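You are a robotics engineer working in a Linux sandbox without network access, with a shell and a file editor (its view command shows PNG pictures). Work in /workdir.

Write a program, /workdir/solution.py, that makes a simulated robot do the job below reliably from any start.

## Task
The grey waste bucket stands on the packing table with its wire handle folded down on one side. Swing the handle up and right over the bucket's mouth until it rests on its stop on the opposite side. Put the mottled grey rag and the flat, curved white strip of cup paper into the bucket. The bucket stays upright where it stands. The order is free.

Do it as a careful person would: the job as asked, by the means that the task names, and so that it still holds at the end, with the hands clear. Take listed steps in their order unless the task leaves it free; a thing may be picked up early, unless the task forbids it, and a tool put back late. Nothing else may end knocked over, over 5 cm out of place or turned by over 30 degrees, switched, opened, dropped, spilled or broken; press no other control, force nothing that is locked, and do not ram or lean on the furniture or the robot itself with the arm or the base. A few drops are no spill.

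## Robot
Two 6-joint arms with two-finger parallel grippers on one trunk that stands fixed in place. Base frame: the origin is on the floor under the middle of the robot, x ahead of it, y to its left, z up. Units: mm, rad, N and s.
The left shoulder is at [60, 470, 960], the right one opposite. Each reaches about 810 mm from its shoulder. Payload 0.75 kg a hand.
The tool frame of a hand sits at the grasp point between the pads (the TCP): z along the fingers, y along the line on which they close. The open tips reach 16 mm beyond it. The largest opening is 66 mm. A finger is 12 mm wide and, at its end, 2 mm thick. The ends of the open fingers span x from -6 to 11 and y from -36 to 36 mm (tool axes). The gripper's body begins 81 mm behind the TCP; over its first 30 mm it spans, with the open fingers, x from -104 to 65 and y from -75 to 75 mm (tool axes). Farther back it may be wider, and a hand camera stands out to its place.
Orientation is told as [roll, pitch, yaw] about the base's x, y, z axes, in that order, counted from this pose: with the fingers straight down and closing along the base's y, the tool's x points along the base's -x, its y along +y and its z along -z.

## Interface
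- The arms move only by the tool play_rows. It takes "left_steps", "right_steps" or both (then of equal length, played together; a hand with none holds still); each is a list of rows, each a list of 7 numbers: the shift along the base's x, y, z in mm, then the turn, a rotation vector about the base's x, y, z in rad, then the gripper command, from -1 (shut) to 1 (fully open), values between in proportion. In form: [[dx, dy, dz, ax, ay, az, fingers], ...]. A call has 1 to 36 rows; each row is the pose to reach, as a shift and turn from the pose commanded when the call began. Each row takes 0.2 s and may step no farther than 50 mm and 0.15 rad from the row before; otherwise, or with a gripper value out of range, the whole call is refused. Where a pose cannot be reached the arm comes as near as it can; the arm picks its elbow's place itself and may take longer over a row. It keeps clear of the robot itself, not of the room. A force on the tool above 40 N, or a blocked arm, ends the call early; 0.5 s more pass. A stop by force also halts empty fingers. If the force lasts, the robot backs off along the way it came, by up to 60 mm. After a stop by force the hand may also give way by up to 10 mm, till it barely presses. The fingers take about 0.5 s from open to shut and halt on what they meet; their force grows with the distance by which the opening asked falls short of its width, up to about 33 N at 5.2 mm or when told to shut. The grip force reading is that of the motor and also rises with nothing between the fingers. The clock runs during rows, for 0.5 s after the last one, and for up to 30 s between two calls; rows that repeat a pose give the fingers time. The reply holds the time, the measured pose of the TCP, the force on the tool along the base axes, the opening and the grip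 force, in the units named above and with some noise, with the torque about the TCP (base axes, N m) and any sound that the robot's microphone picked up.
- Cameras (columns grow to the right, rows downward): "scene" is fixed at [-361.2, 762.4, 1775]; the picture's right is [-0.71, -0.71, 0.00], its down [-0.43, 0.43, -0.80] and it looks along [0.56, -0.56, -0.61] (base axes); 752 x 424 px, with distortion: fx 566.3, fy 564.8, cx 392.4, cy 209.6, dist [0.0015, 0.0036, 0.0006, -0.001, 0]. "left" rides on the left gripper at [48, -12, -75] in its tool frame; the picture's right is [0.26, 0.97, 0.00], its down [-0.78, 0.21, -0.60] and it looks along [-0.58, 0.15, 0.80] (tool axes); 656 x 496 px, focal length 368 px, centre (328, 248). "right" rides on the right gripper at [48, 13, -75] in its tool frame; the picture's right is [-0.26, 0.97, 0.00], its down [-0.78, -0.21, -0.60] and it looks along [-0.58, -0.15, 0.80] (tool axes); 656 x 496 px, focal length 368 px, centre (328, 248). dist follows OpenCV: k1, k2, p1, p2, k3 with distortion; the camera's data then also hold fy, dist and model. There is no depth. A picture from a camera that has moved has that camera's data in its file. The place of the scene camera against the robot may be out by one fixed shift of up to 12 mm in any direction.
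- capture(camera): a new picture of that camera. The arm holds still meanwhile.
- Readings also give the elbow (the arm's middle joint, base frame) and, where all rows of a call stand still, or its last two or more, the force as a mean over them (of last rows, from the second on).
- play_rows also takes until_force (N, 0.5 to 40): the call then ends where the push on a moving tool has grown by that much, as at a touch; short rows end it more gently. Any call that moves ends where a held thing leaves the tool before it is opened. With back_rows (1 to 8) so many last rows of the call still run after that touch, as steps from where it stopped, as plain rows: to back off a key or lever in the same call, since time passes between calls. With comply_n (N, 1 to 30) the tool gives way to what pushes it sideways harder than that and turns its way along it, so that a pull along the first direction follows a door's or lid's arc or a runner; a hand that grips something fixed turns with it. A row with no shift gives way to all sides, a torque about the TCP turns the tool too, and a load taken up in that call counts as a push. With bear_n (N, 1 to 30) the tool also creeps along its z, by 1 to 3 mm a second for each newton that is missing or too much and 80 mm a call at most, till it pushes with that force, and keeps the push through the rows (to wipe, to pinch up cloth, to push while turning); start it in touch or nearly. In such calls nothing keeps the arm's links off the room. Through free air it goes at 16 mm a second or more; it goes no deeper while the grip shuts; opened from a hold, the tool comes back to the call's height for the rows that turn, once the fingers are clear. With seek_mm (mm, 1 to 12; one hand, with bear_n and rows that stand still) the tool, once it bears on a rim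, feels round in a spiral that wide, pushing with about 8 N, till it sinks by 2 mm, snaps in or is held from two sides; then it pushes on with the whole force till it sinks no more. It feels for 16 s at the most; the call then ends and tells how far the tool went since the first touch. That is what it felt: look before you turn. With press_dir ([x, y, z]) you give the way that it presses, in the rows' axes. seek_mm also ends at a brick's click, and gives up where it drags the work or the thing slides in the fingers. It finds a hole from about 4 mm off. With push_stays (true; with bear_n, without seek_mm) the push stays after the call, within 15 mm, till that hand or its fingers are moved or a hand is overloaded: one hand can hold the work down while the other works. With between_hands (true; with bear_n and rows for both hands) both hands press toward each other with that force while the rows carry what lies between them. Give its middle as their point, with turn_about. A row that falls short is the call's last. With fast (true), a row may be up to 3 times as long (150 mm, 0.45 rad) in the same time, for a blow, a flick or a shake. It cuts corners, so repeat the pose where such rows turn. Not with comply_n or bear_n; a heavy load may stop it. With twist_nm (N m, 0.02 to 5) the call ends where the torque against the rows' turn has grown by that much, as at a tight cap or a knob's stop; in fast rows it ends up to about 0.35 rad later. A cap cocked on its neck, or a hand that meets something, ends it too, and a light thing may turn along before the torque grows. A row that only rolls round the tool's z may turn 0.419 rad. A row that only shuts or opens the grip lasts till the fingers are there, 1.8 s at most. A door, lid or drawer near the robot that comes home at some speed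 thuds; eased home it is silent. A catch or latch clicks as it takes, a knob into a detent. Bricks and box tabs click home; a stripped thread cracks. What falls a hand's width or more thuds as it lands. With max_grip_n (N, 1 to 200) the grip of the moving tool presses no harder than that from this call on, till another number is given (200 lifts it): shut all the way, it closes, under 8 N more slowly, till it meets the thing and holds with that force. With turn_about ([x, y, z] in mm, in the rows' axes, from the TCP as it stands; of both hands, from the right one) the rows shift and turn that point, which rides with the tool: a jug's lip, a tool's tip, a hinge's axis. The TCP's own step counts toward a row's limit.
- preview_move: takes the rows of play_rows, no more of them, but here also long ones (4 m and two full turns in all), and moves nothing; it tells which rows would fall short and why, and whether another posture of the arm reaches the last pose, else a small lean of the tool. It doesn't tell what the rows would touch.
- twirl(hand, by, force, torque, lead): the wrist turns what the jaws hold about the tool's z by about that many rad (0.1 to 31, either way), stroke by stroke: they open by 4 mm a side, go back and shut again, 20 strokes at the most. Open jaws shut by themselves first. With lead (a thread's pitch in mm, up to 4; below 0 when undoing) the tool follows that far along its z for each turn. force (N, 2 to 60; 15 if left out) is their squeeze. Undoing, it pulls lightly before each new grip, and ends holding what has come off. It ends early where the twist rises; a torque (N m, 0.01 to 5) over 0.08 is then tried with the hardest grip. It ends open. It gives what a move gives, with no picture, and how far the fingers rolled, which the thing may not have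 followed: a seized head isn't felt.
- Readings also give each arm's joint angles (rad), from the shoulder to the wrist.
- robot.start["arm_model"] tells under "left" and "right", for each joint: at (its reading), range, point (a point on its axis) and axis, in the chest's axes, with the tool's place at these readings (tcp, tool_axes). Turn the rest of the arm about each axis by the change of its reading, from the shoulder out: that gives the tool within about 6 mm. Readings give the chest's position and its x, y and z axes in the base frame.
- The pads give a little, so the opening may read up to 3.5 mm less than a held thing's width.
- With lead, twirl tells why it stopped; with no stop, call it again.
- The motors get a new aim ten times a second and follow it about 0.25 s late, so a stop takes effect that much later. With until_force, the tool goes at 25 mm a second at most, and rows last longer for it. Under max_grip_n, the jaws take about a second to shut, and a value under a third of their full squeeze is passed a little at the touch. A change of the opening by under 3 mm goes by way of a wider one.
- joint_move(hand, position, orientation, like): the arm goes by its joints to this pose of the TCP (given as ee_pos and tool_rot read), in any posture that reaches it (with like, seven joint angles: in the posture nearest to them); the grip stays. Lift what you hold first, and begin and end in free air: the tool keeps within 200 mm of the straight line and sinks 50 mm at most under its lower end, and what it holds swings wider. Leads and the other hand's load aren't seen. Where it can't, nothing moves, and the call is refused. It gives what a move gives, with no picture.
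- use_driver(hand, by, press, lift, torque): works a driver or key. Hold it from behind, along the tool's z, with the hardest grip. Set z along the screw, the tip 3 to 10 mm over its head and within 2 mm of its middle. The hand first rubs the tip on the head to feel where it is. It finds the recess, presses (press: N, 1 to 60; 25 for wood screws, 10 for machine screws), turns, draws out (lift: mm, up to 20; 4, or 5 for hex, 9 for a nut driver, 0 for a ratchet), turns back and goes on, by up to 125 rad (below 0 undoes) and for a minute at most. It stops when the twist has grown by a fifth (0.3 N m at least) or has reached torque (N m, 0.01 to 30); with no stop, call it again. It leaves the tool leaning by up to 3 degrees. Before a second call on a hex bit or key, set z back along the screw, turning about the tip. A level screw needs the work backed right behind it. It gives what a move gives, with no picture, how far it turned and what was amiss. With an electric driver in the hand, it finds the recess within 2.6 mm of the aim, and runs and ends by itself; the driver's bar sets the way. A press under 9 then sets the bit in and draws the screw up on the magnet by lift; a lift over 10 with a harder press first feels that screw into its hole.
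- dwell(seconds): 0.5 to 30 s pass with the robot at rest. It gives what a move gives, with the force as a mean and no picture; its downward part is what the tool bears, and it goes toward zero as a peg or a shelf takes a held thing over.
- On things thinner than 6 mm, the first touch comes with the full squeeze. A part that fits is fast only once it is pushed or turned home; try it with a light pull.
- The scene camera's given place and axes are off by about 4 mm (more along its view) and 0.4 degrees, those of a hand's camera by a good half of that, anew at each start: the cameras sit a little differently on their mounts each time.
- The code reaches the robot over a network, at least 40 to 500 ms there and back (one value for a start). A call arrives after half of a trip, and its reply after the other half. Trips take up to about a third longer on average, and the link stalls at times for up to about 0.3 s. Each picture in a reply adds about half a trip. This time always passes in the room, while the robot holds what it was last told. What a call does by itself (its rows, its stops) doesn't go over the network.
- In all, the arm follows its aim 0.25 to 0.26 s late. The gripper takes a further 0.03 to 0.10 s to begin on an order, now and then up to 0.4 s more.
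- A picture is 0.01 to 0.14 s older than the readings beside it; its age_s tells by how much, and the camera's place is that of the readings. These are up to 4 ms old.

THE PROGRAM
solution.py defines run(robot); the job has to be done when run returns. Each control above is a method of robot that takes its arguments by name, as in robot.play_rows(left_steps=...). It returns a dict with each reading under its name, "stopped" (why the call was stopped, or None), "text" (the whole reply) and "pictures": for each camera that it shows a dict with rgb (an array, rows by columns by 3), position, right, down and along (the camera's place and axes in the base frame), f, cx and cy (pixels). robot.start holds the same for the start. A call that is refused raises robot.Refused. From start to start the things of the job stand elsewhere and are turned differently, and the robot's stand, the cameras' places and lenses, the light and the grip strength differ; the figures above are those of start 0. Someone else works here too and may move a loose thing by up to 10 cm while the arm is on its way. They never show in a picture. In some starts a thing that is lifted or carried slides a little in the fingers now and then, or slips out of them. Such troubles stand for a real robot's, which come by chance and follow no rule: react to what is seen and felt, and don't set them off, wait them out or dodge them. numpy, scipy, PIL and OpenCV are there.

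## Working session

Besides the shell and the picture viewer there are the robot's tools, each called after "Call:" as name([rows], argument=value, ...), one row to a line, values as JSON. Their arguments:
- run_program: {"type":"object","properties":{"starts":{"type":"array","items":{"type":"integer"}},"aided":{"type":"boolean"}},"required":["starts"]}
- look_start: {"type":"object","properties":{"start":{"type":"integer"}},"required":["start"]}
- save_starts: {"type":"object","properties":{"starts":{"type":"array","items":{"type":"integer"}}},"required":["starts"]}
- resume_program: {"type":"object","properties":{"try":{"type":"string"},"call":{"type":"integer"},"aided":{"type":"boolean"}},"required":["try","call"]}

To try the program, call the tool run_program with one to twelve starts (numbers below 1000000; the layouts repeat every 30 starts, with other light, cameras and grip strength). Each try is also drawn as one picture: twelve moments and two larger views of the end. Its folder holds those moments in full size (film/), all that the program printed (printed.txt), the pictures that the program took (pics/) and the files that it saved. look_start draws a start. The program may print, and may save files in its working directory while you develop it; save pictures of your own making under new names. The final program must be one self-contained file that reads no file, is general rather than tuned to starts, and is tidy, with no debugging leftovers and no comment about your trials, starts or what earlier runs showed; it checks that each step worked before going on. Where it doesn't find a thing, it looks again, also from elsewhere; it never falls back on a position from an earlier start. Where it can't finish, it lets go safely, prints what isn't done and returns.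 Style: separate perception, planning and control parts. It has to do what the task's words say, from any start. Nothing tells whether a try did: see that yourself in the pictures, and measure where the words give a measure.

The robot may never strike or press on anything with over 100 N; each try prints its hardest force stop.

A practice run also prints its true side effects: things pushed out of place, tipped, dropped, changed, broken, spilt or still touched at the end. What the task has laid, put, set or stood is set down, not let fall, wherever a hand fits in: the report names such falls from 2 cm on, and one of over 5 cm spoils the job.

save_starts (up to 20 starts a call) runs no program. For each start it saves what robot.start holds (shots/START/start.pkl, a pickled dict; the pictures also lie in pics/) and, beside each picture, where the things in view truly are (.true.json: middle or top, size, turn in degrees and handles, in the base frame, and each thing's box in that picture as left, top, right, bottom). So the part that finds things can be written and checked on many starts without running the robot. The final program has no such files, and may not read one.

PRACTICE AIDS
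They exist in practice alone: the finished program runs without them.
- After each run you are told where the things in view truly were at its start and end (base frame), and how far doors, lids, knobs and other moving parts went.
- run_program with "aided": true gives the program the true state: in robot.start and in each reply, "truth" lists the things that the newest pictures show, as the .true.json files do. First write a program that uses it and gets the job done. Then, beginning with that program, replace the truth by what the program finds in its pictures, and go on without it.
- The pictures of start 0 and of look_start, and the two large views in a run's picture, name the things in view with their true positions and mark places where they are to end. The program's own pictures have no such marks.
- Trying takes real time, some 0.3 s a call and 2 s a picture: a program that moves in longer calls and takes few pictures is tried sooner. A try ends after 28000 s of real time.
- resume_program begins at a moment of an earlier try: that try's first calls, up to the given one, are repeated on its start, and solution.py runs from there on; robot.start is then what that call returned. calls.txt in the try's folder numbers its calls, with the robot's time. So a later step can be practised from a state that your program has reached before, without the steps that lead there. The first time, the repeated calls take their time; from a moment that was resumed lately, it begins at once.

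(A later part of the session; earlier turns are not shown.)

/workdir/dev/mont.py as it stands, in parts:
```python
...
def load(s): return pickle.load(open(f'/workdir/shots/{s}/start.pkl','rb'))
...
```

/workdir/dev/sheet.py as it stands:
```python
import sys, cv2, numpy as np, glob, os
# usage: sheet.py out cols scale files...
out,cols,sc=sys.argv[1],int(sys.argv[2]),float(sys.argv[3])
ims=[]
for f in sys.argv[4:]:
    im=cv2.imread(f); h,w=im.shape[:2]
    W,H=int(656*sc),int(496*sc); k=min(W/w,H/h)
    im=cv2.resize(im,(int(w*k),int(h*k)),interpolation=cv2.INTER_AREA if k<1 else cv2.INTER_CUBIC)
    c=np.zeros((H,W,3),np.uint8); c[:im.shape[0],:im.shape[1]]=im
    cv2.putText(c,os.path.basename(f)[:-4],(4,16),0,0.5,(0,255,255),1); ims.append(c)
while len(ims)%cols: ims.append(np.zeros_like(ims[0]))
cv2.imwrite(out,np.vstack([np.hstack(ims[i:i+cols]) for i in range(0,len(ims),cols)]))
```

Call:
run_program(starts=[1,7,2], aided=true)

```text
start 1: the program crashed; ended at 62 s after 65 calls; force stops 1, the hardest at 40 N; side effects: waste bucket is still touched; picture: runs/006_start1/film.png
truly, at the start (base frame, mm): waste bucket handle middle [499.0, -38.0, 988.0], turned to 93.0 degrees (shut 93.0, open -93.0); cotton rag middle [260.0, -220.0, 753.0], its own corners [[179.0, -169.0, 751.0], [207.0, -307.0, 751.0], [338.0, -268.0, 756.0], [311.0, -134.0, 752.0]], 93% lying open; waste bucket middle [484.0, 94.0, 883.0], turned 6.0 degrees; paper cup blank middle [280.0, 300.0, 750.0], its own corners [[217.0, 335.0, 750.0], [284.0, 228.0, 750.0], [339.0, 238.0, 750.0], [250.0, 380.0, 750.0]], 100% lying open; top cup middle [430.0, -370.0, 876.0], turned -90.0 degrees; top cup middle [425.0, -280.0, 876.0], turned -23.0 degrees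; counted cup stack middle [430.0, -370.0, 823.0], turned -90.0 degrees; top cup middle [530.0, -365.0, 876.0], turned 111.0 degrees; counted cup stack middle [425.0, -280.0, 823.0], turned -23.0 degrees; top cup middle [525.0, -270.0, 876.0], turned 178.0 degrees; cup scale tare button middle [414.0, 415.0, 769.0], slid to -0.0 (shut 0.0, open 2.0); counted cup stack middle [530.0, -365.0, 823.0], turned 111.0 degrees; top cup middle [435.0, -190.0, 876.0], turned 44.0 degrees; sealer timer dial middle [414.0, 314.0, 771.0], turned to 105.0 degrees (shut 0.0, open 245.0); sealer arm middle [585.0, 300.0, 880.0], turned to 24.0 degrees (shut 24.0, open 0.0); cup scale middle [500.0, 470.0, 759.0], turned -90.0 degrees
truly, at the end (base frame, mm): waste bucket handle middle [500.0, -36.0, 989.0], turned to 93.0 degrees (shut 93.0, open -93.0); cotton rag middle [260.0, -220.0, 753.0], its own corners [[179.0, -169.0, 751.0], [207.0, -307.0, 751.0], [338.0, -268.0, 756.0], [311.0, -134.0, 752.0]], 93% lying open; waste bucket middle [487.0, 96.0, 883.0], turned 6.0 degrees; paper cup blank middle [280.0, 300.0, 750.0], its own corners [[217.0, 335.0, 750.0], [284.0, 228.0, 750.0], [339.0, 238.0, 750.0], [250.0, 380.0, 750.0]], 100% lying open; sealer arm middle [585.0, 300.0, 880.0], turned to 24.0 degrees (shut 24.0, open 0.0); top cup middle [430.0, -370.0, 876.0], turned -90.0 degrees; sealer timer dial middle [414.0, 314.0, 771.0], turned to 105.0 degrees (shut 0.0, open 245.0); plastic sleeve middle [505.0, 174.0, 750.0], its own corners [[615.0, 126.0, 750.0], [615.0, 220.0, 750.0], [400.0, 222.0, 750.0], [400.0, 128.0, 750.0]], 100% lying open; top cup middle [425.0, -280.0, 876.0], turned -23.0 degrees; counted cup stack middle [430.0, -370.0, 823.0], turned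 -90.0 degrees; heat sealer middle [585.0, 300.0, 791.0], turned -90.0 degrees; top cup middle [530.0, -365.0, 876.0], turned 111.0 degrees; cup scale tare button middle [414.0, 415.0, 769.0], slid to -0.0 (shut 0.0, open 2.0); top cup middle [435.0, -190.0, 876.0], turned 44.0 degrees; plastic sleeve middle [503.0, -60.0, 750.0], its own corners [[611.0, -111.0, 750.0], [614.0, -17.0, 750.0], [399.0, -9.0, 750.0], [396.0, -103.0, 750.0]], 100% lying open; counted cup stack middle [425.0, -280.0, 823.0], turned -23.0 degrees
truly, parts that move: waste bucket handle turns from 93 (shut) to -93 (open) degrees: 93 at the start, 75.3 to 93 on the way, 93 at the end; cup scale tare button slides from 0 (shut) to 2 (open) mm: -0 at the start, -0 to -0 on the way, -0 at the end; sealer timer dial turns from 0 (shut) to 245 (open) degrees: 105 at the start, 105 to 105 on the way, 105 at the end; sealer arm turns from 24 (shut) to 0 (open) degrees: 24 at the start, 24 to 24 on the way, 24 at the end
left -1 -1 [42. 42. 42. 18.] cam in
time: 2.6
left_ee_pos: [362.3, -31.3, 1079.4]
left_tool_rot: [0.953, -0.346, -1.209]
left_force: [-7.8, 28.8, -8.5]
left_ft_torque: [0.22, 0.26, 0.31]
left_opening: 66.3
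left_grasp_force: 0.1
left_joint angles: [1.316, 0.721, 0.0, 0.707, -0.983, 1.541, 0.225]
left_elbow: [122.0, 233.3, 1145.9]
right_ee_pos: [300.1, -469.6, 1158.7]
right_tool_rot: [0.002, 0.005, -0.002]
right_force: [-1.2, 0.3, -1.4]
right_ft_torque: [-0.04, 0.0, -0.02]
right_opening: 66.1
right_grasp_force: 0.0
right_joint angles: [0.0, -0.337, 0.0, 1.583, 0.002, 1.901, 0.002]
right_elbow: [18.6, -469.9, 1262.8]
chest position
hover n 2 err None now 93.0 [484.0, 94.0, 883.0] 0 6.0
pre n 8 err [-0.3  1.9 -5. ] now 93.0 [484.0, 94.0, 883.0] 0 6.0
near n 11 err [-0.2 -0.7 -0.2] now 93.0 [484.0, 94.0, 883.0] 0 6.0
under n 17 err [-0.9 -1.7  1.5] now 93.0 [484.0, 94.0, 883.0] 0 6.0
up0 n 23 err [-0.6  1.2 -0.3] now 84.3 [484.0, 94.0, 883.0] 0 6.0
up1 n 29 err [ 0.2 -1.4  1.8] now 93.0 [484.0, 99.0, 883.0] 0 7.0
up2 n 35 err [0.1 0.4 1.5] now 93.0 [484.0, 99.0, 883.0] 0 7.0
in n 40 err [ 0.1 -0.3 -0.1] now 93.0 [484.0, 99.0, 883.0] 0 7.0
fork0 n 42 err [-0.2  0.4  3.7] now 93.0 [484.0, 99.0, 883.0] 0 7.0
fork0.3 n 44 err [ 0.8 -0.6  1. ] now 93.0 [484.0, 99.0, 883.0] 0 7.0
fork0.5 n 46 err [-0.5 -1.5  1.3] now 93.0 [484.0, 99.0, 883.0] 0 7.0
fork0.7 n 48 err [-1.5  1.5  2.2] now 93.0 [484.0, 99.0, 883.0] 0 7.0
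fork1.0 n 50 err [1.7 0.3 2.1] now 93.0 [484.0, 99.0, 883.0] 0 7.0
open n 52 err [-1.6 -0.6 -0.8] now 93.0 [484.0, 99.0, 883.0] 0 7.0
dn2 n 58 err [-0.9 -0.4  0.9] now 93.0 [484.0, 99.0, 883.0] 0 7.0
dn1 n 64 err [-0.9 -0.4  3.7] now 93.0 [485.0, 98.0, 884.0] 1 6.0
Traceback (most recent call last):
  File "/workdir/dev/exp1.py", line 27, in run
    w=B@sw.land.pose(r,h); arm.settle(w,step=6); rep(tag,w)
                           ~~~~~~~~~~^^^^^^^^^^
  File "/workdir/dev/sol.py", line 426, in settle
    raise Setback("the hand met something")
sol.Setback: the hand met something

start 7: the program ran to its end; ended at 68 s after 78 calls; force stops 0; side effects: none; picture: runs/006_start7/film.png
truly, at the start (base frame, mm): waste bucket handle middle [565.0, 36.0, 989.0], turned to 93.0 degrees (shut 93.0, open -93.0); cotton rag middle [260.0, -220.0, 753.0], its own corners [[179.0, -169.0, 751.0], [207.0, -307.0, 751.0], [338.0, -268.0, 756.0], [311.0, -134.0, 752.0]], 93% lying open; waste bucket middle [434.0, 54.0, 883.0], turned 82.0 degrees; paper cup blank middle [280.0, 300.0, 750.0], its own corners [[217.0, 335.0, 750.0], [284.0, 228.0, 750.0], [339.0, 238.0, 750.0], [250.0, 380.0, 750.0]], 100% lying open; top cup middle [430.0, -370.0, 876.0], turned -90.0 degrees; top cup middle [425.0, -280.0, 876.0], turned -23.0 degrees; counted cup stack middle [430.0, -370.0, 823.0], turned -90.0 degrees; top cup middle [530.0, -365.0, 876.0], turned 111.0 degrees; counted cup stack middle [425.0, -280.0, 823.0], turned -23.0 degrees; top cup middle [525.0, -270.0, 876.0], turned 178.0 degrees; cup scale tare button middle [414.0, 415.0, 769.0], slid to -0.0 (shut 0.0, open 2.0); counted cup stack middle [530.0, -365.0, 823.0], turned 111.0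 degrees; top cup middle [435.0, -190.0, 876.0], turned 44.0 degrees; sealer timer dial middle [414.0, 314.0, 771.0], turned to 105.0 degrees (shut 0.0, open 245.0); sealer arm middle [585.0, 300.0, 880.0], turned to 24.0 degrees (shut 24.0, open 0.0); cup scale middle [500.0, 470.0, 759.0], turned -90.0 degrees
truly, at the end (base frame, mm): waste bucket handle middle [296.0, 98.0, 988.0], turned to -93.0 degrees (shut 93.0, open -93.0); cotton rag middle [260.0, -220.0, 753.0], its own corners [[179.0, -169.0, 751.0], [207.0, -307.0, 751.0], [338.0, -268.0, 756.0], [311.0, -134.0, 752.0]], 93% lying open; waste bucket middle [427.0, 75.0, 883.0], turned 80.0 degrees; paper cup blank middle [280.0, 300.0, 750.0], its own corners [[217.0, 335.0, 750.0], [284.0, 228.0, 750.0], [339.0, 238.0, 750.0], [250.0, 380.0, 750.0]], 100% lying open; top cup middle [435.0, -190.0, 876.0], turned 44.0 degrees; counted cup stack middle [435.0, -190.0, 823.0], turned 44.0 degrees; top cup middle [425.0, -280.0, 876.0], turned -23.0 degrees; counted cup stack middle [425.0, -280.0, 823.0], turned -23.0 degrees; top cup middle [525.0, -270.0, 876.0], turned 178.0 degrees; top cup middle [430.0, -370.0, 876.0], turned -90.0 degrees; plastic sleeve middle [502.0, -60.0, 750.0], its own corners [[610.0, -111.0, 750.0], [614.0, -17.0, 750.0], [399.0, -9.0, 750.0], [396.0, -103.0, 750.0]], 100% lying open; counted cup stack middle [525.0, -270.0, 823.0], turned 178.0 degrees; cup scale tare button middle [414.0, 415.0, 769.0], slid to -0.0 (shut 0.0, open 2.0); plastic sleeve middle [497.0, 60.0, 750.0], its own corners [[608.0, 17.0, 750.0], [605.0, 111.0, 750.0], [390.0, 103.0, 750.0], [393.0, 9.0, 750.0]], 100% lying open; counted cup stack middle [430.0, -370.0, 823.0], turned -90.0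 degrees; sealer timer dial middle [414.0, 314.0, 771.0], turned to 105.0 degrees (shut 0.0, open 245.0)
truly, parts that move: waste bucket handle turns from 93 (shut) to -93 (open) degrees: 93 at the start, -93 to 93 on the way, -93 at the end; cup scale tare button slides from 0 (shut) to 2 (open) mm: -0 at the start, -0 to -0 on the way, -0 at the end; sealer timer dial turns from 0 (shut) to 245 (open) degrees: 105 at the start, 105 to 105 on the way, 105 at the end; sealer arm turns from 24 (shut) to 0 (open) degrees: 24 at the start, 24 to 24 on the way, 24 at the end
right -1 1 [42. 42. 30. 42.] cam out
time: 4.8
left_ee_pos: [300.1, 469.5, 1158.5]
left_tool_rot: [0.0, 0.005, 0.002]
left_force: [0.2, 1.4, -0.5]
left_ft_torque: [-0.06, -0.24, -0.1]
left_opening: 65.8
left_grasp_force: 0.1
left_joint angles: [0.002, -0.339, 0.0, 1.585, 0.0, 1.901, 0.002]
left_elbow: [16.2, 469.3, 1263.0]
right_ee_pos: [531.6, -92.1, 1084.0]
right_tool_rot: [-0.911, 0.252, -2.873]
right_force: [-16.0, -6.3, -4.5]
right_ft_torque: [0.23, -0.08, -0.23]
right_opening: 65.8
right_grasp_force: 0.1
right_joint angles: [0.422, 0.675, 0.0, 0.742, -2.262, -1.391, 0.017]
right_elbow: [274.7, -370.9, 1154.6]
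chest position
hover n 2 err None now 93.0 [434.0, 54.0, 883.0] 0 82.0
pre n 5 err [0.1 0.2 0.2] now 93.0 [434.0, 54.0, 883.0] 0 82.0
near n 11 err [-0.5  0.2  4.5] now 93.0 [434.0, 54.0, 883.0] 0 82.0
under n 17 err [-2.5  0.4  0.8] now 93.0 [434.0, 54.0, 883.0] 0 82.0
up0 n 20 err [ 1.1  0.2 -0. ] now 84.7 [434.0, 54.0, 883.0] 0 82.0
up1 n 26 err [ 1.1  0.5 -2.4] now 80.6 [431.0, 57.0, 883.0] 0 82.0
up2 n 32 err [0.6 1.5 0.3] now 72.5 [431.0, 57.0, 883.0] 0 82.0
in n 38 err [-0.3 -0.8  5.9] now 63.2 [425.0, 65.0, 883.0] 0 80.0
fork0 n 40 err [ 2.8  0.7 -6.1] now 71.7 [416.0, 70.0, 883.0] 0 76.0
fork0.3 n 42 err [-0.8 -1.   2. ] now 41.6 [416.0, 70.0, 883.0] 0 76.0
fork0.5 n 44 err [-1.5  0.   2.9] now 21.7 [416.0, 70.0, 883.0] 0 76.0
fork0.7 n 46 err [0.8 0.9 2. ] now 2.0 [416.0, 70.0, 883.0] 0 76.0
fork1.0 n 48 err [-3.4 -0.   2. ] now -43.5 [416.0, 70.0, 883.0] 0 76.0
open n 50 err [ 0.3 -0.3 -3.4] now -61.5 [427.0, 76.0, 883.0] 0 80.0
dn2 n 56 err [ 1.4 -0.4 -2.8] now -93.0 [427.0, 75.0, 883.0] 0 80.0
dn1 n 62 err [ 0.7 -1.1  2.3] now -93.0 [427.0, 75.0, 883.0] 0 80.0
dn0 n 68 err [ 0.3 -0.8 -0. ] now -93.0 [427.0, 75.0, 883.0] 0 80.0
out n 74 err [ 1.8 -1.8 -0. ] now -93.0 [427.0, 75.0, 883.0] 0 80.0
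away n 78 err [ 0.2 -0.3  0.9] now -93.0 [427.0, 75.0, 883.0] 0 80.0

start 2: the program crashed; ended at 52 s after 59 calls; force stops 1, the hardest at 40 N; side effects: waste bucket is still touched; picture: runs/006_start2/film.png
truly, at the start (base frame, mm): waste bucket handle middle [360.0, -45.0, 988.0], turned to 93.0 degrees (shut 93.0, open -93.0); cotton rag middle [310.0, -270.0, 753.0], its own corners [[229.0, -219.0, 751.0], [257.0, -357.0, 751.0], [388.0, -318.0, 756.0], [361.0, -184.0, 752.0]], 93% lying open; waste bucket middle [491.0, -23.0, 883.0], turned -81.0 degrees; paper cup blank middle [330.0, 250.0, 750.0], its own corners [[267.0, 285.0, 750.0], [334.0, 178.0, 750.0], [389.0, 188.0, 750.0], [300.0, 330.0, 750.0]], 100% lying open; top cup middle [480.0, -420.0, 876.0], turned -90.0 degrees; top cup middle [475.0, -330.0, 876.0], turned -23.0 degrees; counted cup stack middle [480.0, -420.0, 823.0], turned -90.0 degrees; counted cup stack middle [475.0, -330.0, 823.0], turned -23.0 degrees; top cup middle [580.0, -415.0, 876.0], turned 111.0 degrees; top cup middle [485.0, -240.0, 876.0], turned 44.0 degrees; top cup middle [575.0, -320.0, 876.0], turned 178.0 degrees; counted cup stack middle [580.0, -415.0, 823.0], turned 111.0 degrees; cup scale tare button middle [464.0, 365.0, 769.0], slid to -0.0 (shut 0.0, open 2.0); counted cup stack middle [485.0, -240.0, 823.0], turned 44.0 degrees
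truly, at the end (base frame, mm): waste bucket handle middle [358.0, -34.0, 989.0], turned to 93.0 degrees (shut 93.0, open -93.0); cotton rag middle [310.0, -270.0, 753.0], its own corners [[229.0, -219.0, 751.0], [257.0, -357.0, 751.0], [388.0, -318.0, 756.0], [361.0, -184.0, 752.0]], 93% lying open; waste bucket middle [490.0, -22.0, 884.0], turned -84.0 degrees; paper cup blank middle [330.0, 250.0, 750.0], its own corners [[267.0, 285.0, 750.0], [334.0, 178.0, 750.0], [389.0, 188.0, 750.0], [300.0, 330.0, 750.0]], 100% lying open; sealer arm middle [635.0, 250.0, 880.0], turned to 24.0 degrees (shut 24.0, open 0.0); plastic sleeve middle [549.0, 8.0, 750.0], its own corners [[660.0, -36.0, 750.0], [657.0, 58.0, 750.0], [443.0, 52.0, 750.0], [445.0, -42.0, 750.0]], 100% lying open; heat sealer middle [635.0, 250.0, 791.0], turned -90.0 degrees; top cup middle [480.0, -420.0, 876.0], turned -90.0 degrees; sealer timer dial middle [464.0, 264.0, 771.0], turned to 105.0 degrees (shut 0.0, open 245.0); top cup middle [475.0, -330.0, 876.0], turned -23.0 degrees; plastic sleeve middle [554.0, -111.0, 750.0], its own corners [[662.0, -162.0, 750.0], [666.0, -68.0, 750.0], [451.0, -60.0, 750.0], [447.0, -154.0, 750.0]], 100% lying open; test cup middle [770.0, -10.0, 775.0], turned 140.0 degrees; top cup middle [485.0, -240.0, 876.0], turned 44.0 degrees; counted cup stack middle [480.0, -420.0, 823.0], turned -90.0 degrees; test cup middle [750.0, -90.0, 775.0], turned 90.0 degrees; hand wheel middle [875.0, -10.0, 859.0], turned to 0.0 degrees (shut 0.0, open 360.0)
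truly, parts that move: waste bucket handle turns from 93 (shut) to -93 (open) degrees: 93 at the start, 89.8 to 93 on the way, 93 at the end; cup scale tare button slides from 0 (shut) to 2 (open) mm: -0 at the start, -0 to -0 on the way, -0 at the end; sealer timer dial turns from 0 (shut) to 245 (open) degrees: 105 at the start, 105 to 105 on the way, 105 at the end; sealer arm turns from 24 (shut) to 0 (open) degrees: 24 at the start, 24 to 24 on the way, 24 at the end; hand wheel turns from 0 (shut) to 360 (open) degrees: 0 at the start, 0 to 0 on the way, 0 at the end
left -1 1 [42. 42. 30. 42.] cam out
time: 4.2
left_ee_pos: [355.7, 89.1, 1091.3]
left_tool_rot: [-0.918, 0.265, 0.569]
left_force: [2.6, -1.9, 5.3]
left_ft_torque: [-0.14, -0.12, 0.23]
left_opening: 65.8
left_grasp_force: 0.0
left_joint angles: [0.77, -0.079, 0.0, 1.836, -2.485, -0.586, -2.073]
left_elbow: [87.0, 445.0, 1267.2]
right_ee_pos: [300.5, -469.7, 1158.2]
right_tool_rot: [0.001, 0.007, -0.002]
right_force: [-1.3, 0.2, -0.9]
right_ft_torque: [-0.02, 0.09, -0.03]
right_opening: 66.0
right_grasp_force: 0.1
right_joint angles: [0.0, -0.335, 0.0, 1.585, 0.002, 1.901, 0.002]
right_elbow: [19.0, -472.1, 1263.2]
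chest position
hover n 2 err None now 93.0 [491.0, -23.0, 883.0] 0 -81.0
pre n 6 err [ 0.5 -1.  -0.1] now 93.0 [491.0, -23.0, 883.0] 0 -81.0
near n 9 err [-0.5 -0.3 -1. ] now 93.0 [491.0, -23.0, 883.0] 0 -81.0
under n 11 err [ 0.6 -0.   0.4] now 93.0 [491.0, -23.0, 883.0] 0 -81.0
up0 n 17 err [-1.9 -0.4 -2.8] now 93.0 [493.0, -25.0, 883.0] 0 -81.0
up1 n 22 err [0.  0.5 0.5] now 93.0 [493.0, -25.0, 883.0] 0 -81.0
up2 n 28 err [-2.8 -0.2 -2.7] now 93.0 [493.0, -25.0, 883.0] 0 -81.0
in n 34 err [-2.  -0.7 -2.2] now 93.0 [493.0, -25.0, 883.0] 0 -81.0
fork0 n 36 err [ 2.8 -0.4  4.4] now 93.0 [493.0, -25.0, 883.0] 0 -81.0
fork0.3 n 38 err [-1.8  1.  -4.2] now 93.0 [493.0, -25.0, 883.0] 0 -81.0
fork0.5 n 40 err [ 0.5 -0.9  0.4] now 93.0 [493.0, -25.0, 883.0] 0 -81.0
fork0.7 n 42 err [-0.5 -0.   0. ] now 93.0 [493.0, -25.0, 883.0] 0 -81.0
fork1.0 n 44 err [ 2.4 -0.2  0.6] now 93.0 [493.0, -25.0, 883.0] 0 -81.0
open n 46 err [-3.1 -0.3 -3.8] now 93.0 [493.0, -25.0, 883.0] 0 -81.0
dn2 n 52 err [-1.9 -0.5 -0.7] now 93.0 [493.0, -25.0, 883.0] 0 -81.0
dn1 n 58 err [ 1.6 -1.1  9.4] now 93.0 [493.0, -24.0, 884.0] 1 -82.0
Traceback (most recent call last):
  File "/workdir/dev/exp1.py", line 27, in run
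    w=B@sw.land.pose(r,h); arm.settle(w,step=6); rep(tag,w)
                           ~~~~~~~~~~^^^^^^^^^^
  File "/workdir/dev/sol.py", line 426, in settle
    raise Setback("the hand met something")
sol.Setback: the hand met something
```

```bash
cd /workdir; ls runs/006_start7/pics/*right.png | xargs -n1 basename | tr '\n' ' '; python3 dev/sheet.py v/a.png 3 0.8 $(ls runs/006_start7/pics/*right.png | sed -n '3,11p');  python3 dev/sheet.py v/b.png 3 0.8 $(ls runs/006_start1/pics/*left.png | sed -n '3,8p') $(ls runs/006_start2/pics/*left.png | sed -n '5,7p')
```

```text
000_right.png 002_right.png 006_right.png 013_right.png 019_right.png 023_right.png 029_right.png 036_right.png 043_right.png 045_right.png 048_right.png 050_right.png 052_right.png 055_right.png 057_right.png 064_right.png 071_right.png 077_right.png 084_right.png 089_right.png 
```

View /workdir/v/a.png

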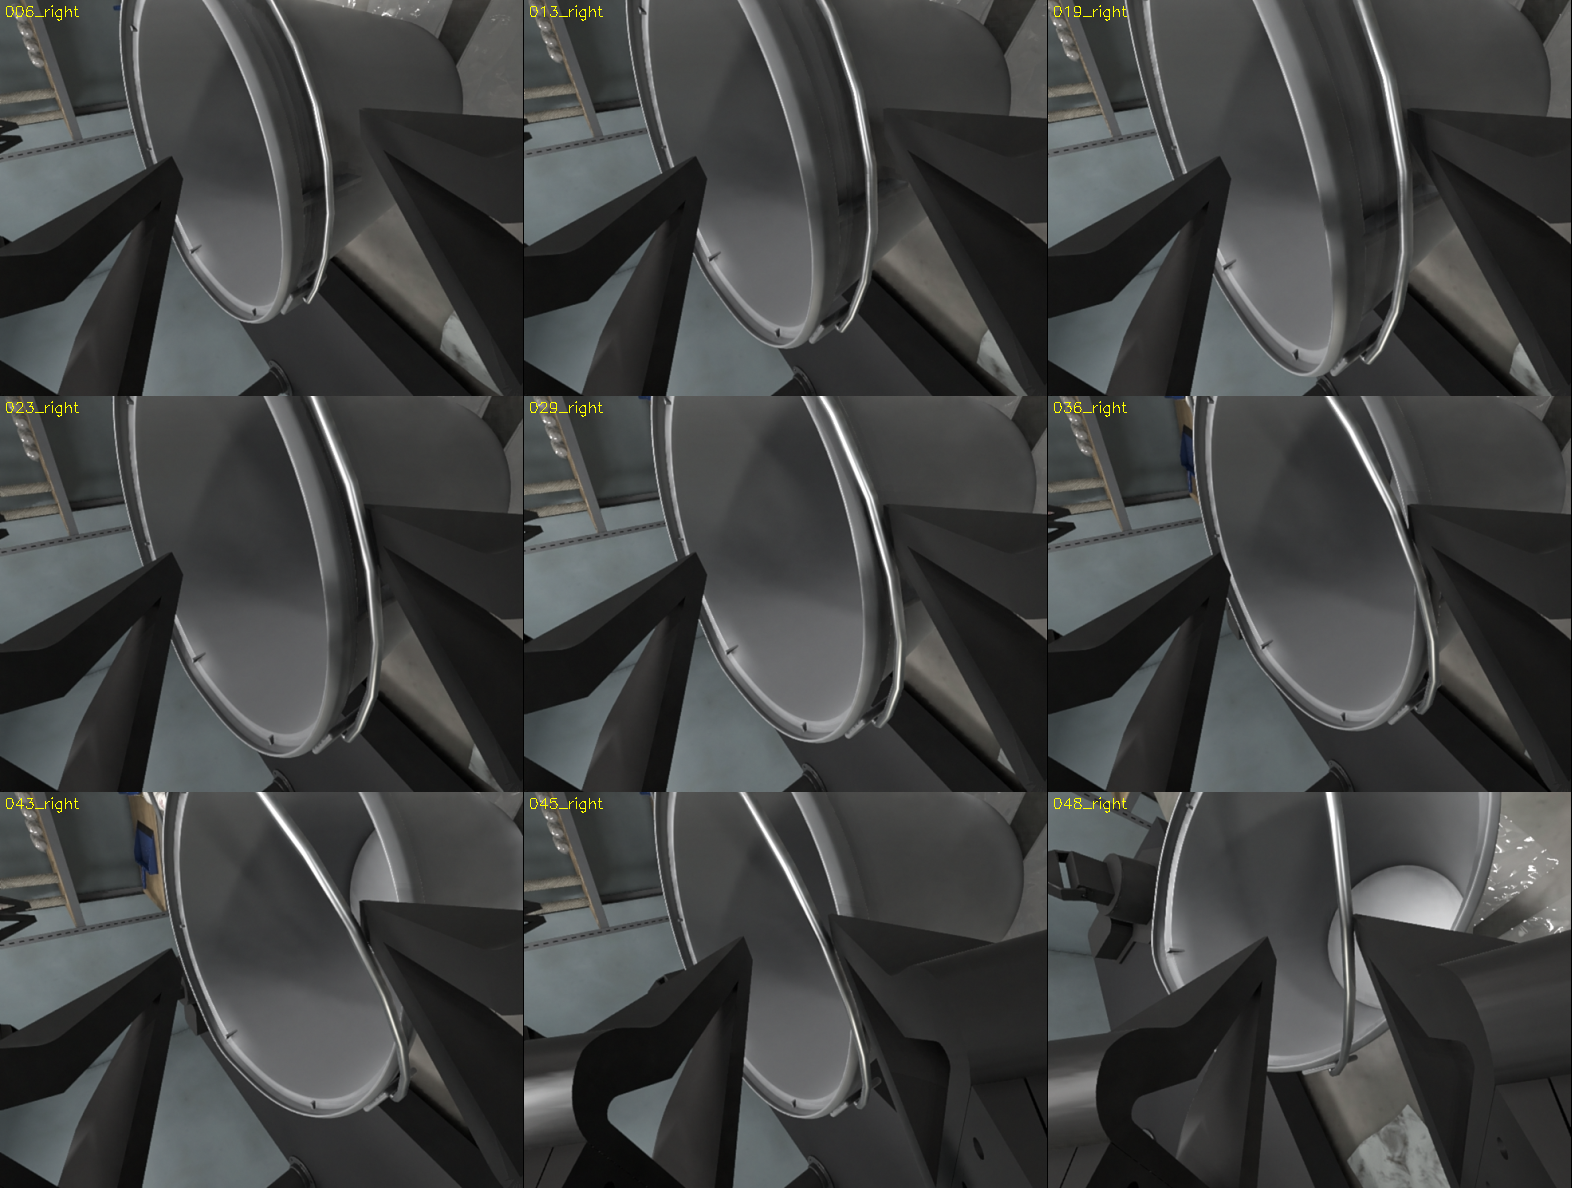

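View /workdir/v/b.png

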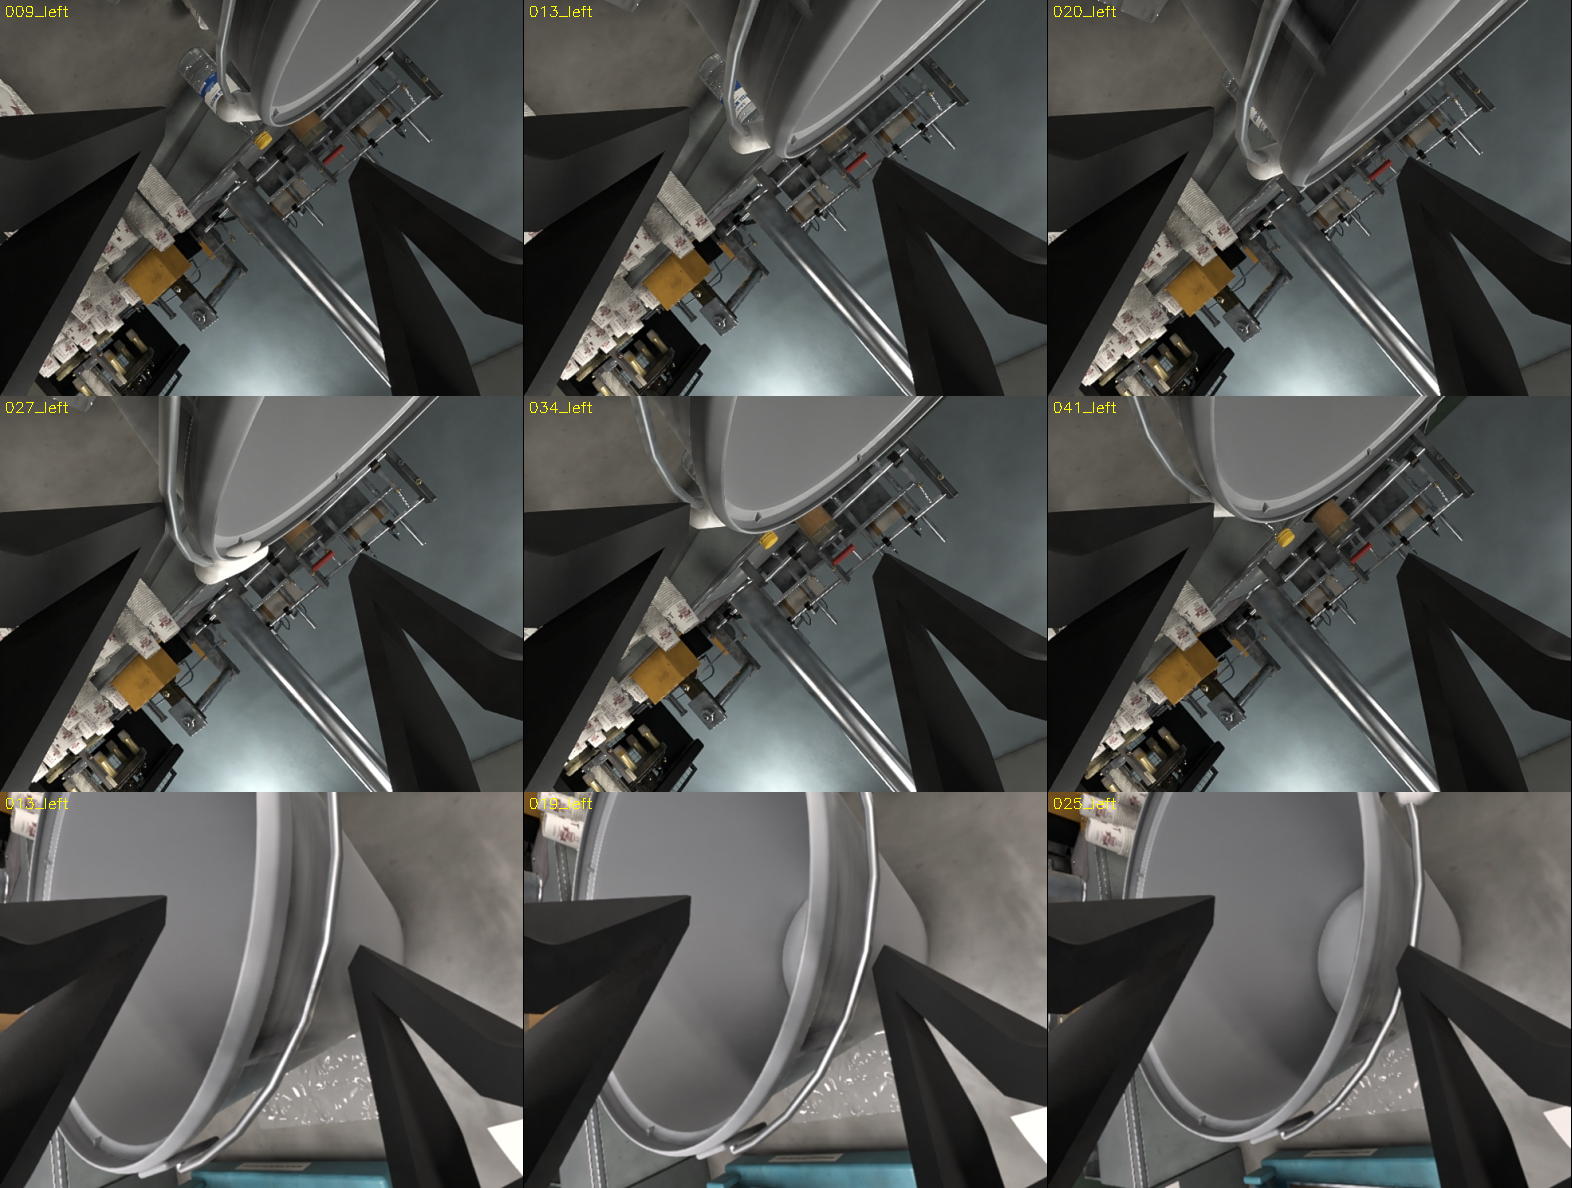

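```bash
cd /workdir; python3 - <<'EOF'
import pickle,numpy as np
np.set_printoptions(precision=0,suppress=True,linewidth=200)
for s in (7,2):
    L=pickle.load(open(f'runs/006_start{s}/lags.pkl','rb')); print(s, np.round(L[0][0],2).tolist())
    prev=None
    for q0,aim,q,sense in L[:38]:
        f=lambda v:' '.join('%4d'%round(x) for x in v)
        print('daim',f((aim-prev)*1000) if prev is not None else ' '*29,'| dq',f((q-q0)*1000),'| lag',f((q-aim)*1000)); prev=aim
EOF
```

```text
7 [0.42, 0.67, 0.74, -2.26, -1.39, 0.02]
daim                               | dq    0  -17  191   37  116 -140 | lag   -4   53   -8  -12  -11    6
daim    7  -12    7    0    3    0 | dq    8  -17   17    1   13   -2 | lag   -3   48    2  -11   -1    4
daim   46   -5   77   12   73  -33 | dq   46   -4   71   18   69  -35 | lag   -3   49   -4   -5   -5    2
daim    0   -2    6  -16    4   11 | dq    0   -3   15  -12    9    2 | lag   -3   48    4   -1    1   -7
daim    0    0  -25   16  -19    0 | dq    1    0  -14   10  -19    4 | lag   -2   48   15   -6    1   -3
daim    0   39   21  -14   28  -13 | dq    2   -1   24   -8   29  -15 | lag    0    8   18    0    2   -5
daim  -10    2  -35   13  -29   20 | dq   -3    1  -30    4  -25   20 | lag    6    7   23   -9    6   -6
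daim   38    0   70   10   73  -34 | dq   28   -1   52   19   63  -36 | lag   -3    6    6    1   -4   -8
daim    2    0    1  -20  -18   20 | dq    4    1    4  -20   -9   22 | lag   -2    7    8    0    5   -6
daim   -9    0  -19   20   19  -20 | dq   -4    6  -26    9    5   -8 | lag    3   12    1  -11   -9    6
daim   10  -44   39    0    0   -3 | dq    4   -1   33    6    8   -9 | lag   -3   56   -5   -4    0    0
daim    0   -5  -26  -15  -23   15 | dq    1   -6  -12   -8  -19   15 | lag   -2   55    8    3    3    0
daim    2   -9  -53  -21  -26   51 | dq    2   -2  -61  -29  -34   56 | lag   -2   62    1   -6   -4    4
daim    0   -7   23   18   22  -13 | dq    0  -11   16    9   22  -13 | lag   -1   58   -6  -15   -4    4
daim    0   40  -63  -24  -53   53 | dq    0   -4  -41  -15  -44   48 | lag   -2   14   16   -6    5   -1
daim    0    5   -6    0   19  -13 | dq    0    0  -10   -1    8  -10 | lag   -2    9   12   -7   -7    2
daim    0    6   20   12  -17   15 | dq    0    4    3    4   -5   12 | lag   -1    7   -5  -14    5    0
daim    0    1    0  -12   16  -16 | dq    0    7    1   -4    1   -6 | lag   -1   13   -4   -6  -10   10
daim    0  -44    0   12    0    0 | dq   -2    0    2   11    4  -12 | lag   -4   56   -3   -7   -6   -2
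daim    2   -6  -60  -31  -44   56 | dq    0  -12  -30  -22  -28   43 | lag   -6   51   28    2   10  -16
daim    2   44  -14    0   -2    4 | dq    1    1  -16   -5   -9    6 | lag   -7    8   26   -3    4  -14
daim    1    5   17   16   21  -11 | dq    1    1   11   12   24   -8 | lag   -7    3   20   -7    7  -11
daim    0    4  -26  -16  -31   15 | dq    2    0  -18  -13  -27   22 | lag   -6   -1   28   -4   11   -4
daim    0    4   24   17   24  -25 | dq    0   10   -2    8    8  -22 | lag   -5    5    3  -13   -4   -1
daim   31  -48  -33  -28    7   62 | dq   25   -4  -16  -19   10   50 | lag  -12   49   19   -5    0  -14
daim    6   -6    0   12  -18    4 | dq   15   -1  -12    3  -17   16 | lag   -3   54    7  -14    1   -2
daim  -15   -5   27    0   27  -21 | dq   -7   -5   17    4   21  -16 | lag    5   55   -3  -10   -6    4
daim   -1    0  -22  -15  -22   13 | dq   -3   -8    5   -5   -6    1 | lag    3   48   24    0   10   -8
daim    9   45  -11    0   -1    2 | dq    2    3  -24   -7  -10    7 | lag   -4    5   11   -7    1   -3
daim  -27  -93  174   48   62 -100 | dq  -22  -43  161   46   57  -96 | lag    1   55   -2   -9   -3    1
daim   80 -157  120 -114   50 -563 | dq   74 -164  123 -108   50 -561 | lag   -6   48    1   -3   -3    3
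daim   62 -102  138  -41   99 -406 | dq   63 -109  141  -40  101 -404 | lag   -4   41    4   -3   -1    6
daim   61 -102  194   47  171 -487 | dq   59  -99  185   39  166 -485 | lag   -5   44   -6  -11   -7    8
daim   75  -92  273  241  232 -911 | dq   79  -99  278  241  229 -904 | lag   -1   36   -1  -10  -10   15
daim   15   71  -97  -78  -23   91 | dq   14   37  -79  -70  -10   77 | lag   -2    3   17   -2    4    1
daim    7  -96  118   70   47  -73 | dq    3  -60  101   65   38  -72 | lag   -5   38    0   -7   -5    1
daim    4   41    1  -15  -19   17 | dq    2    2    1  -11  -20   17 | lag   -7    0    0   -3   -6    1
daim    1    0    0   16   29  -18 | dq    3    1    2    3   28   -4 | lag   -5    1    2  -16   -8   14
2 [-0.77, -0.08, 1.84, 2.49, -0.59, 2.07]
daim                               | dq   -3   59  104 -193  124  215 | lag   -2    3   -4    9   -1  -15
daim   10  -39    2    0  -23   11 | dq    9   -8    4    1  -22   15 | lag   -3   34   -2   10   -1  -10
daim  -13   45  -18    0   27  -13 | dq   -7    9    0  -13   21    5 | lag    3   -1   15   -3   -7    8
daim   15   99  -55  -66   18   90 | dq    8   99  -55  -48   22   66 | lag   -3   -1   16   15   -3  -16
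daim    0    0    0  -18  -19   15 | dq    1    2   -2  -25  -13   28 | lag   -2    2   14    8    3   -3
daim    2   61  -40  -34   33   34 | dq    3   61  -41  -41   18   37 | lag    0    2   13    2  -12    0
daim    0  -60  -50  131  -58 -139 | dq   -1  -23  -46  132  -48 -146 | lag   -1   39   17    3   -2   -7
daim    0    0   -4  -21   18   24 | dq    1   -1   -1  -22   12   27 | lag    0   38   19    3   -8   -4
daim   -9   40   -2   20  -22  -21 | dq   -5    7   -9   18  -15  -17 | lag    4    5   12    0   -2    0
daim   10  -43   23  -18   22   15 | dq    5   -8    9  -22   18   23 | lag   -1   40   -2   -4   -5    9
daim   -9   41  -18   24  -24  -27 | dq   -7    5    0   29  -12  -32 | lag    2    3   16    1    7    4
daim   11  -53  -30   42  -27  -50 | dq    4  -17  -32   46  -30  -65 | lag   -5   40   14    6    5  -11
daim    0   39   19  -15   17   23 | dq    1    4    2  -16   10   33 | lag   -4    4   -3    4   -3   -1
daim    0  -40    0   22  -21  -27 | dq    1   -1    0   12  -15  -22 | lag   -3   44   -3   -5    3    4
daim   -9   -2    0    0   22   13 | dq   -2   -4    3    1   11   11 | lag    4   41    0   -4   -8    2
daim    0   -9  -48   48  -47  -74 | dq   -3  -13  -29   53  -33  -72 | lag    1   37   18    1    5    4
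daim   10   42   -2  -15    0   16 | dq   10    9   -3  -27   -5   26 | lag    1    5   18  -11    0   13
daim  -14  -44    0   32   19  -28 | dq  -10   -9   -6   38   11  -36 | lag    6   40   12   -6   -8    5
daim   10   41   22  -26  -20   26 | dq    4    1   16  -27   -6   29 | lag    0    0    6   -7    6    7
daim   -9    2  -26   22    0  -20 | dq   -8    1   -6   30   -2  -29 | lag    1   -1   26    1    4   -2
daim   16   47  -99   31  -37  -39 | dq   15   49 -105   23  -38  -31 | lag    0    1   20   -7    2    6
daim  -13  -40   21    8   16   -8 | dq   -7    0   -2    5    4   -7 | lag    6   42   -3   -9  -10    6
daim    0   -3    7    2  -16    0 | dq   -3   -2    5   14   -7   -6 | lag    2   42   -6    3   -1    0
daim   11    0    3  -22   19   15 | dq    9   -2    7  -23   12   16 | lag    0   40   -1    2   -8    1
daim  -11   40  -21   21  -21  -19 | dq   -8    3   -2   17   -9  -20 | lag    3    3   18   -3    4    0
daim   43  -62   90 -101   35  129 | dq   38  -24   63  -88   22  122 | lag   -2   41   -9   11   -9   -7
daim   81  134 -256  110 -248 -772 | dq   79   94 -226  103 -230 -764 | lag   -4    1   21    3   10    1
daim   65  104 -188  -26 -144 -429 | dq   67  111 -197  -23 -152 -426 | lag   -2    7   11    6    2    4
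daim   66  103 -120  -93  -77 -367 | dq   66  101 -117  -94  -76 -367 | lag   -2    5   14    5    2    4
daim   73  135  -82 -168   -1 -514 | dq   71  136  -87 -161   -4 -515 | lag   -4    6    9   13   -1    3
daim  -29   26  -84   38  -42  -71 | dq  -23   26  -75   29  -37  -69 | lag    2    6   18    3    5    5
daim   47   14   18  -34   -8   55 | dq   45   19   -4  -29  -21   48 | lag   -1   12   -4    8   -8   -3
daim  -12  -44    6   15   27  -11 | dq   -7    2   -2    8   23   -9 | lag    4   58  -12    1  -12   -1
daim   10   -8    8  -13  -24   16 | dq    4  -13    9   -3  -11   12 | lag   -3   52  -10   10    0   -5
daim    0   43  -17    0   16  -14 | dq    1    0   -1   -7   11   -4 | lag   -1    9    7    3   -5    5
daim   -9    5    0   18  -23    0 | dq   -6    1    5   16   -9   -3 | lag    2    5   11    1   10    2
daim   12    9   55  -42   41   59 | dq    8    0   25  -46   25   54 | lag   -2   -4  -18   -3   -6   -2
daim   -9    9   14   25    1  -13 | dq    0   -3   14    1   11    4 | lag    7  -17  -18  -27    4   15
```

```bash
cd /workdir; python3 - <<'EOF'
import cv2,numpy as np,glob
fs=[sorted(glob.glob('runs/006_start2/pics/*left.png'))[1],sorted(glob.glob('runs/006_start2/pics/*left.png'))[2],sorted(glob.glob('runs/006_start7/pics/*right.png'))[1],sorted(glob.glob('runs/006_start7/pics/*right.png'))[2]]
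ims=[cv2.resize((255*(cv2.imread(f)/255)**.7).astype(np.uint8),None,fx=1.25,fy=1.25,interpolation=cv2.INTER_CUBIC) for f in fs]
cv2.imwrite('v/a.png',np.vstack([np.hstack(ims[:2]),np.hstack(ims[2:])]))
EOF
python3 dev/sheet.py v/b.png 3 0.8 $(ls runs/006_start7/pics/*right.png | sed -n '12,20p')
```

```text
(no output)
```

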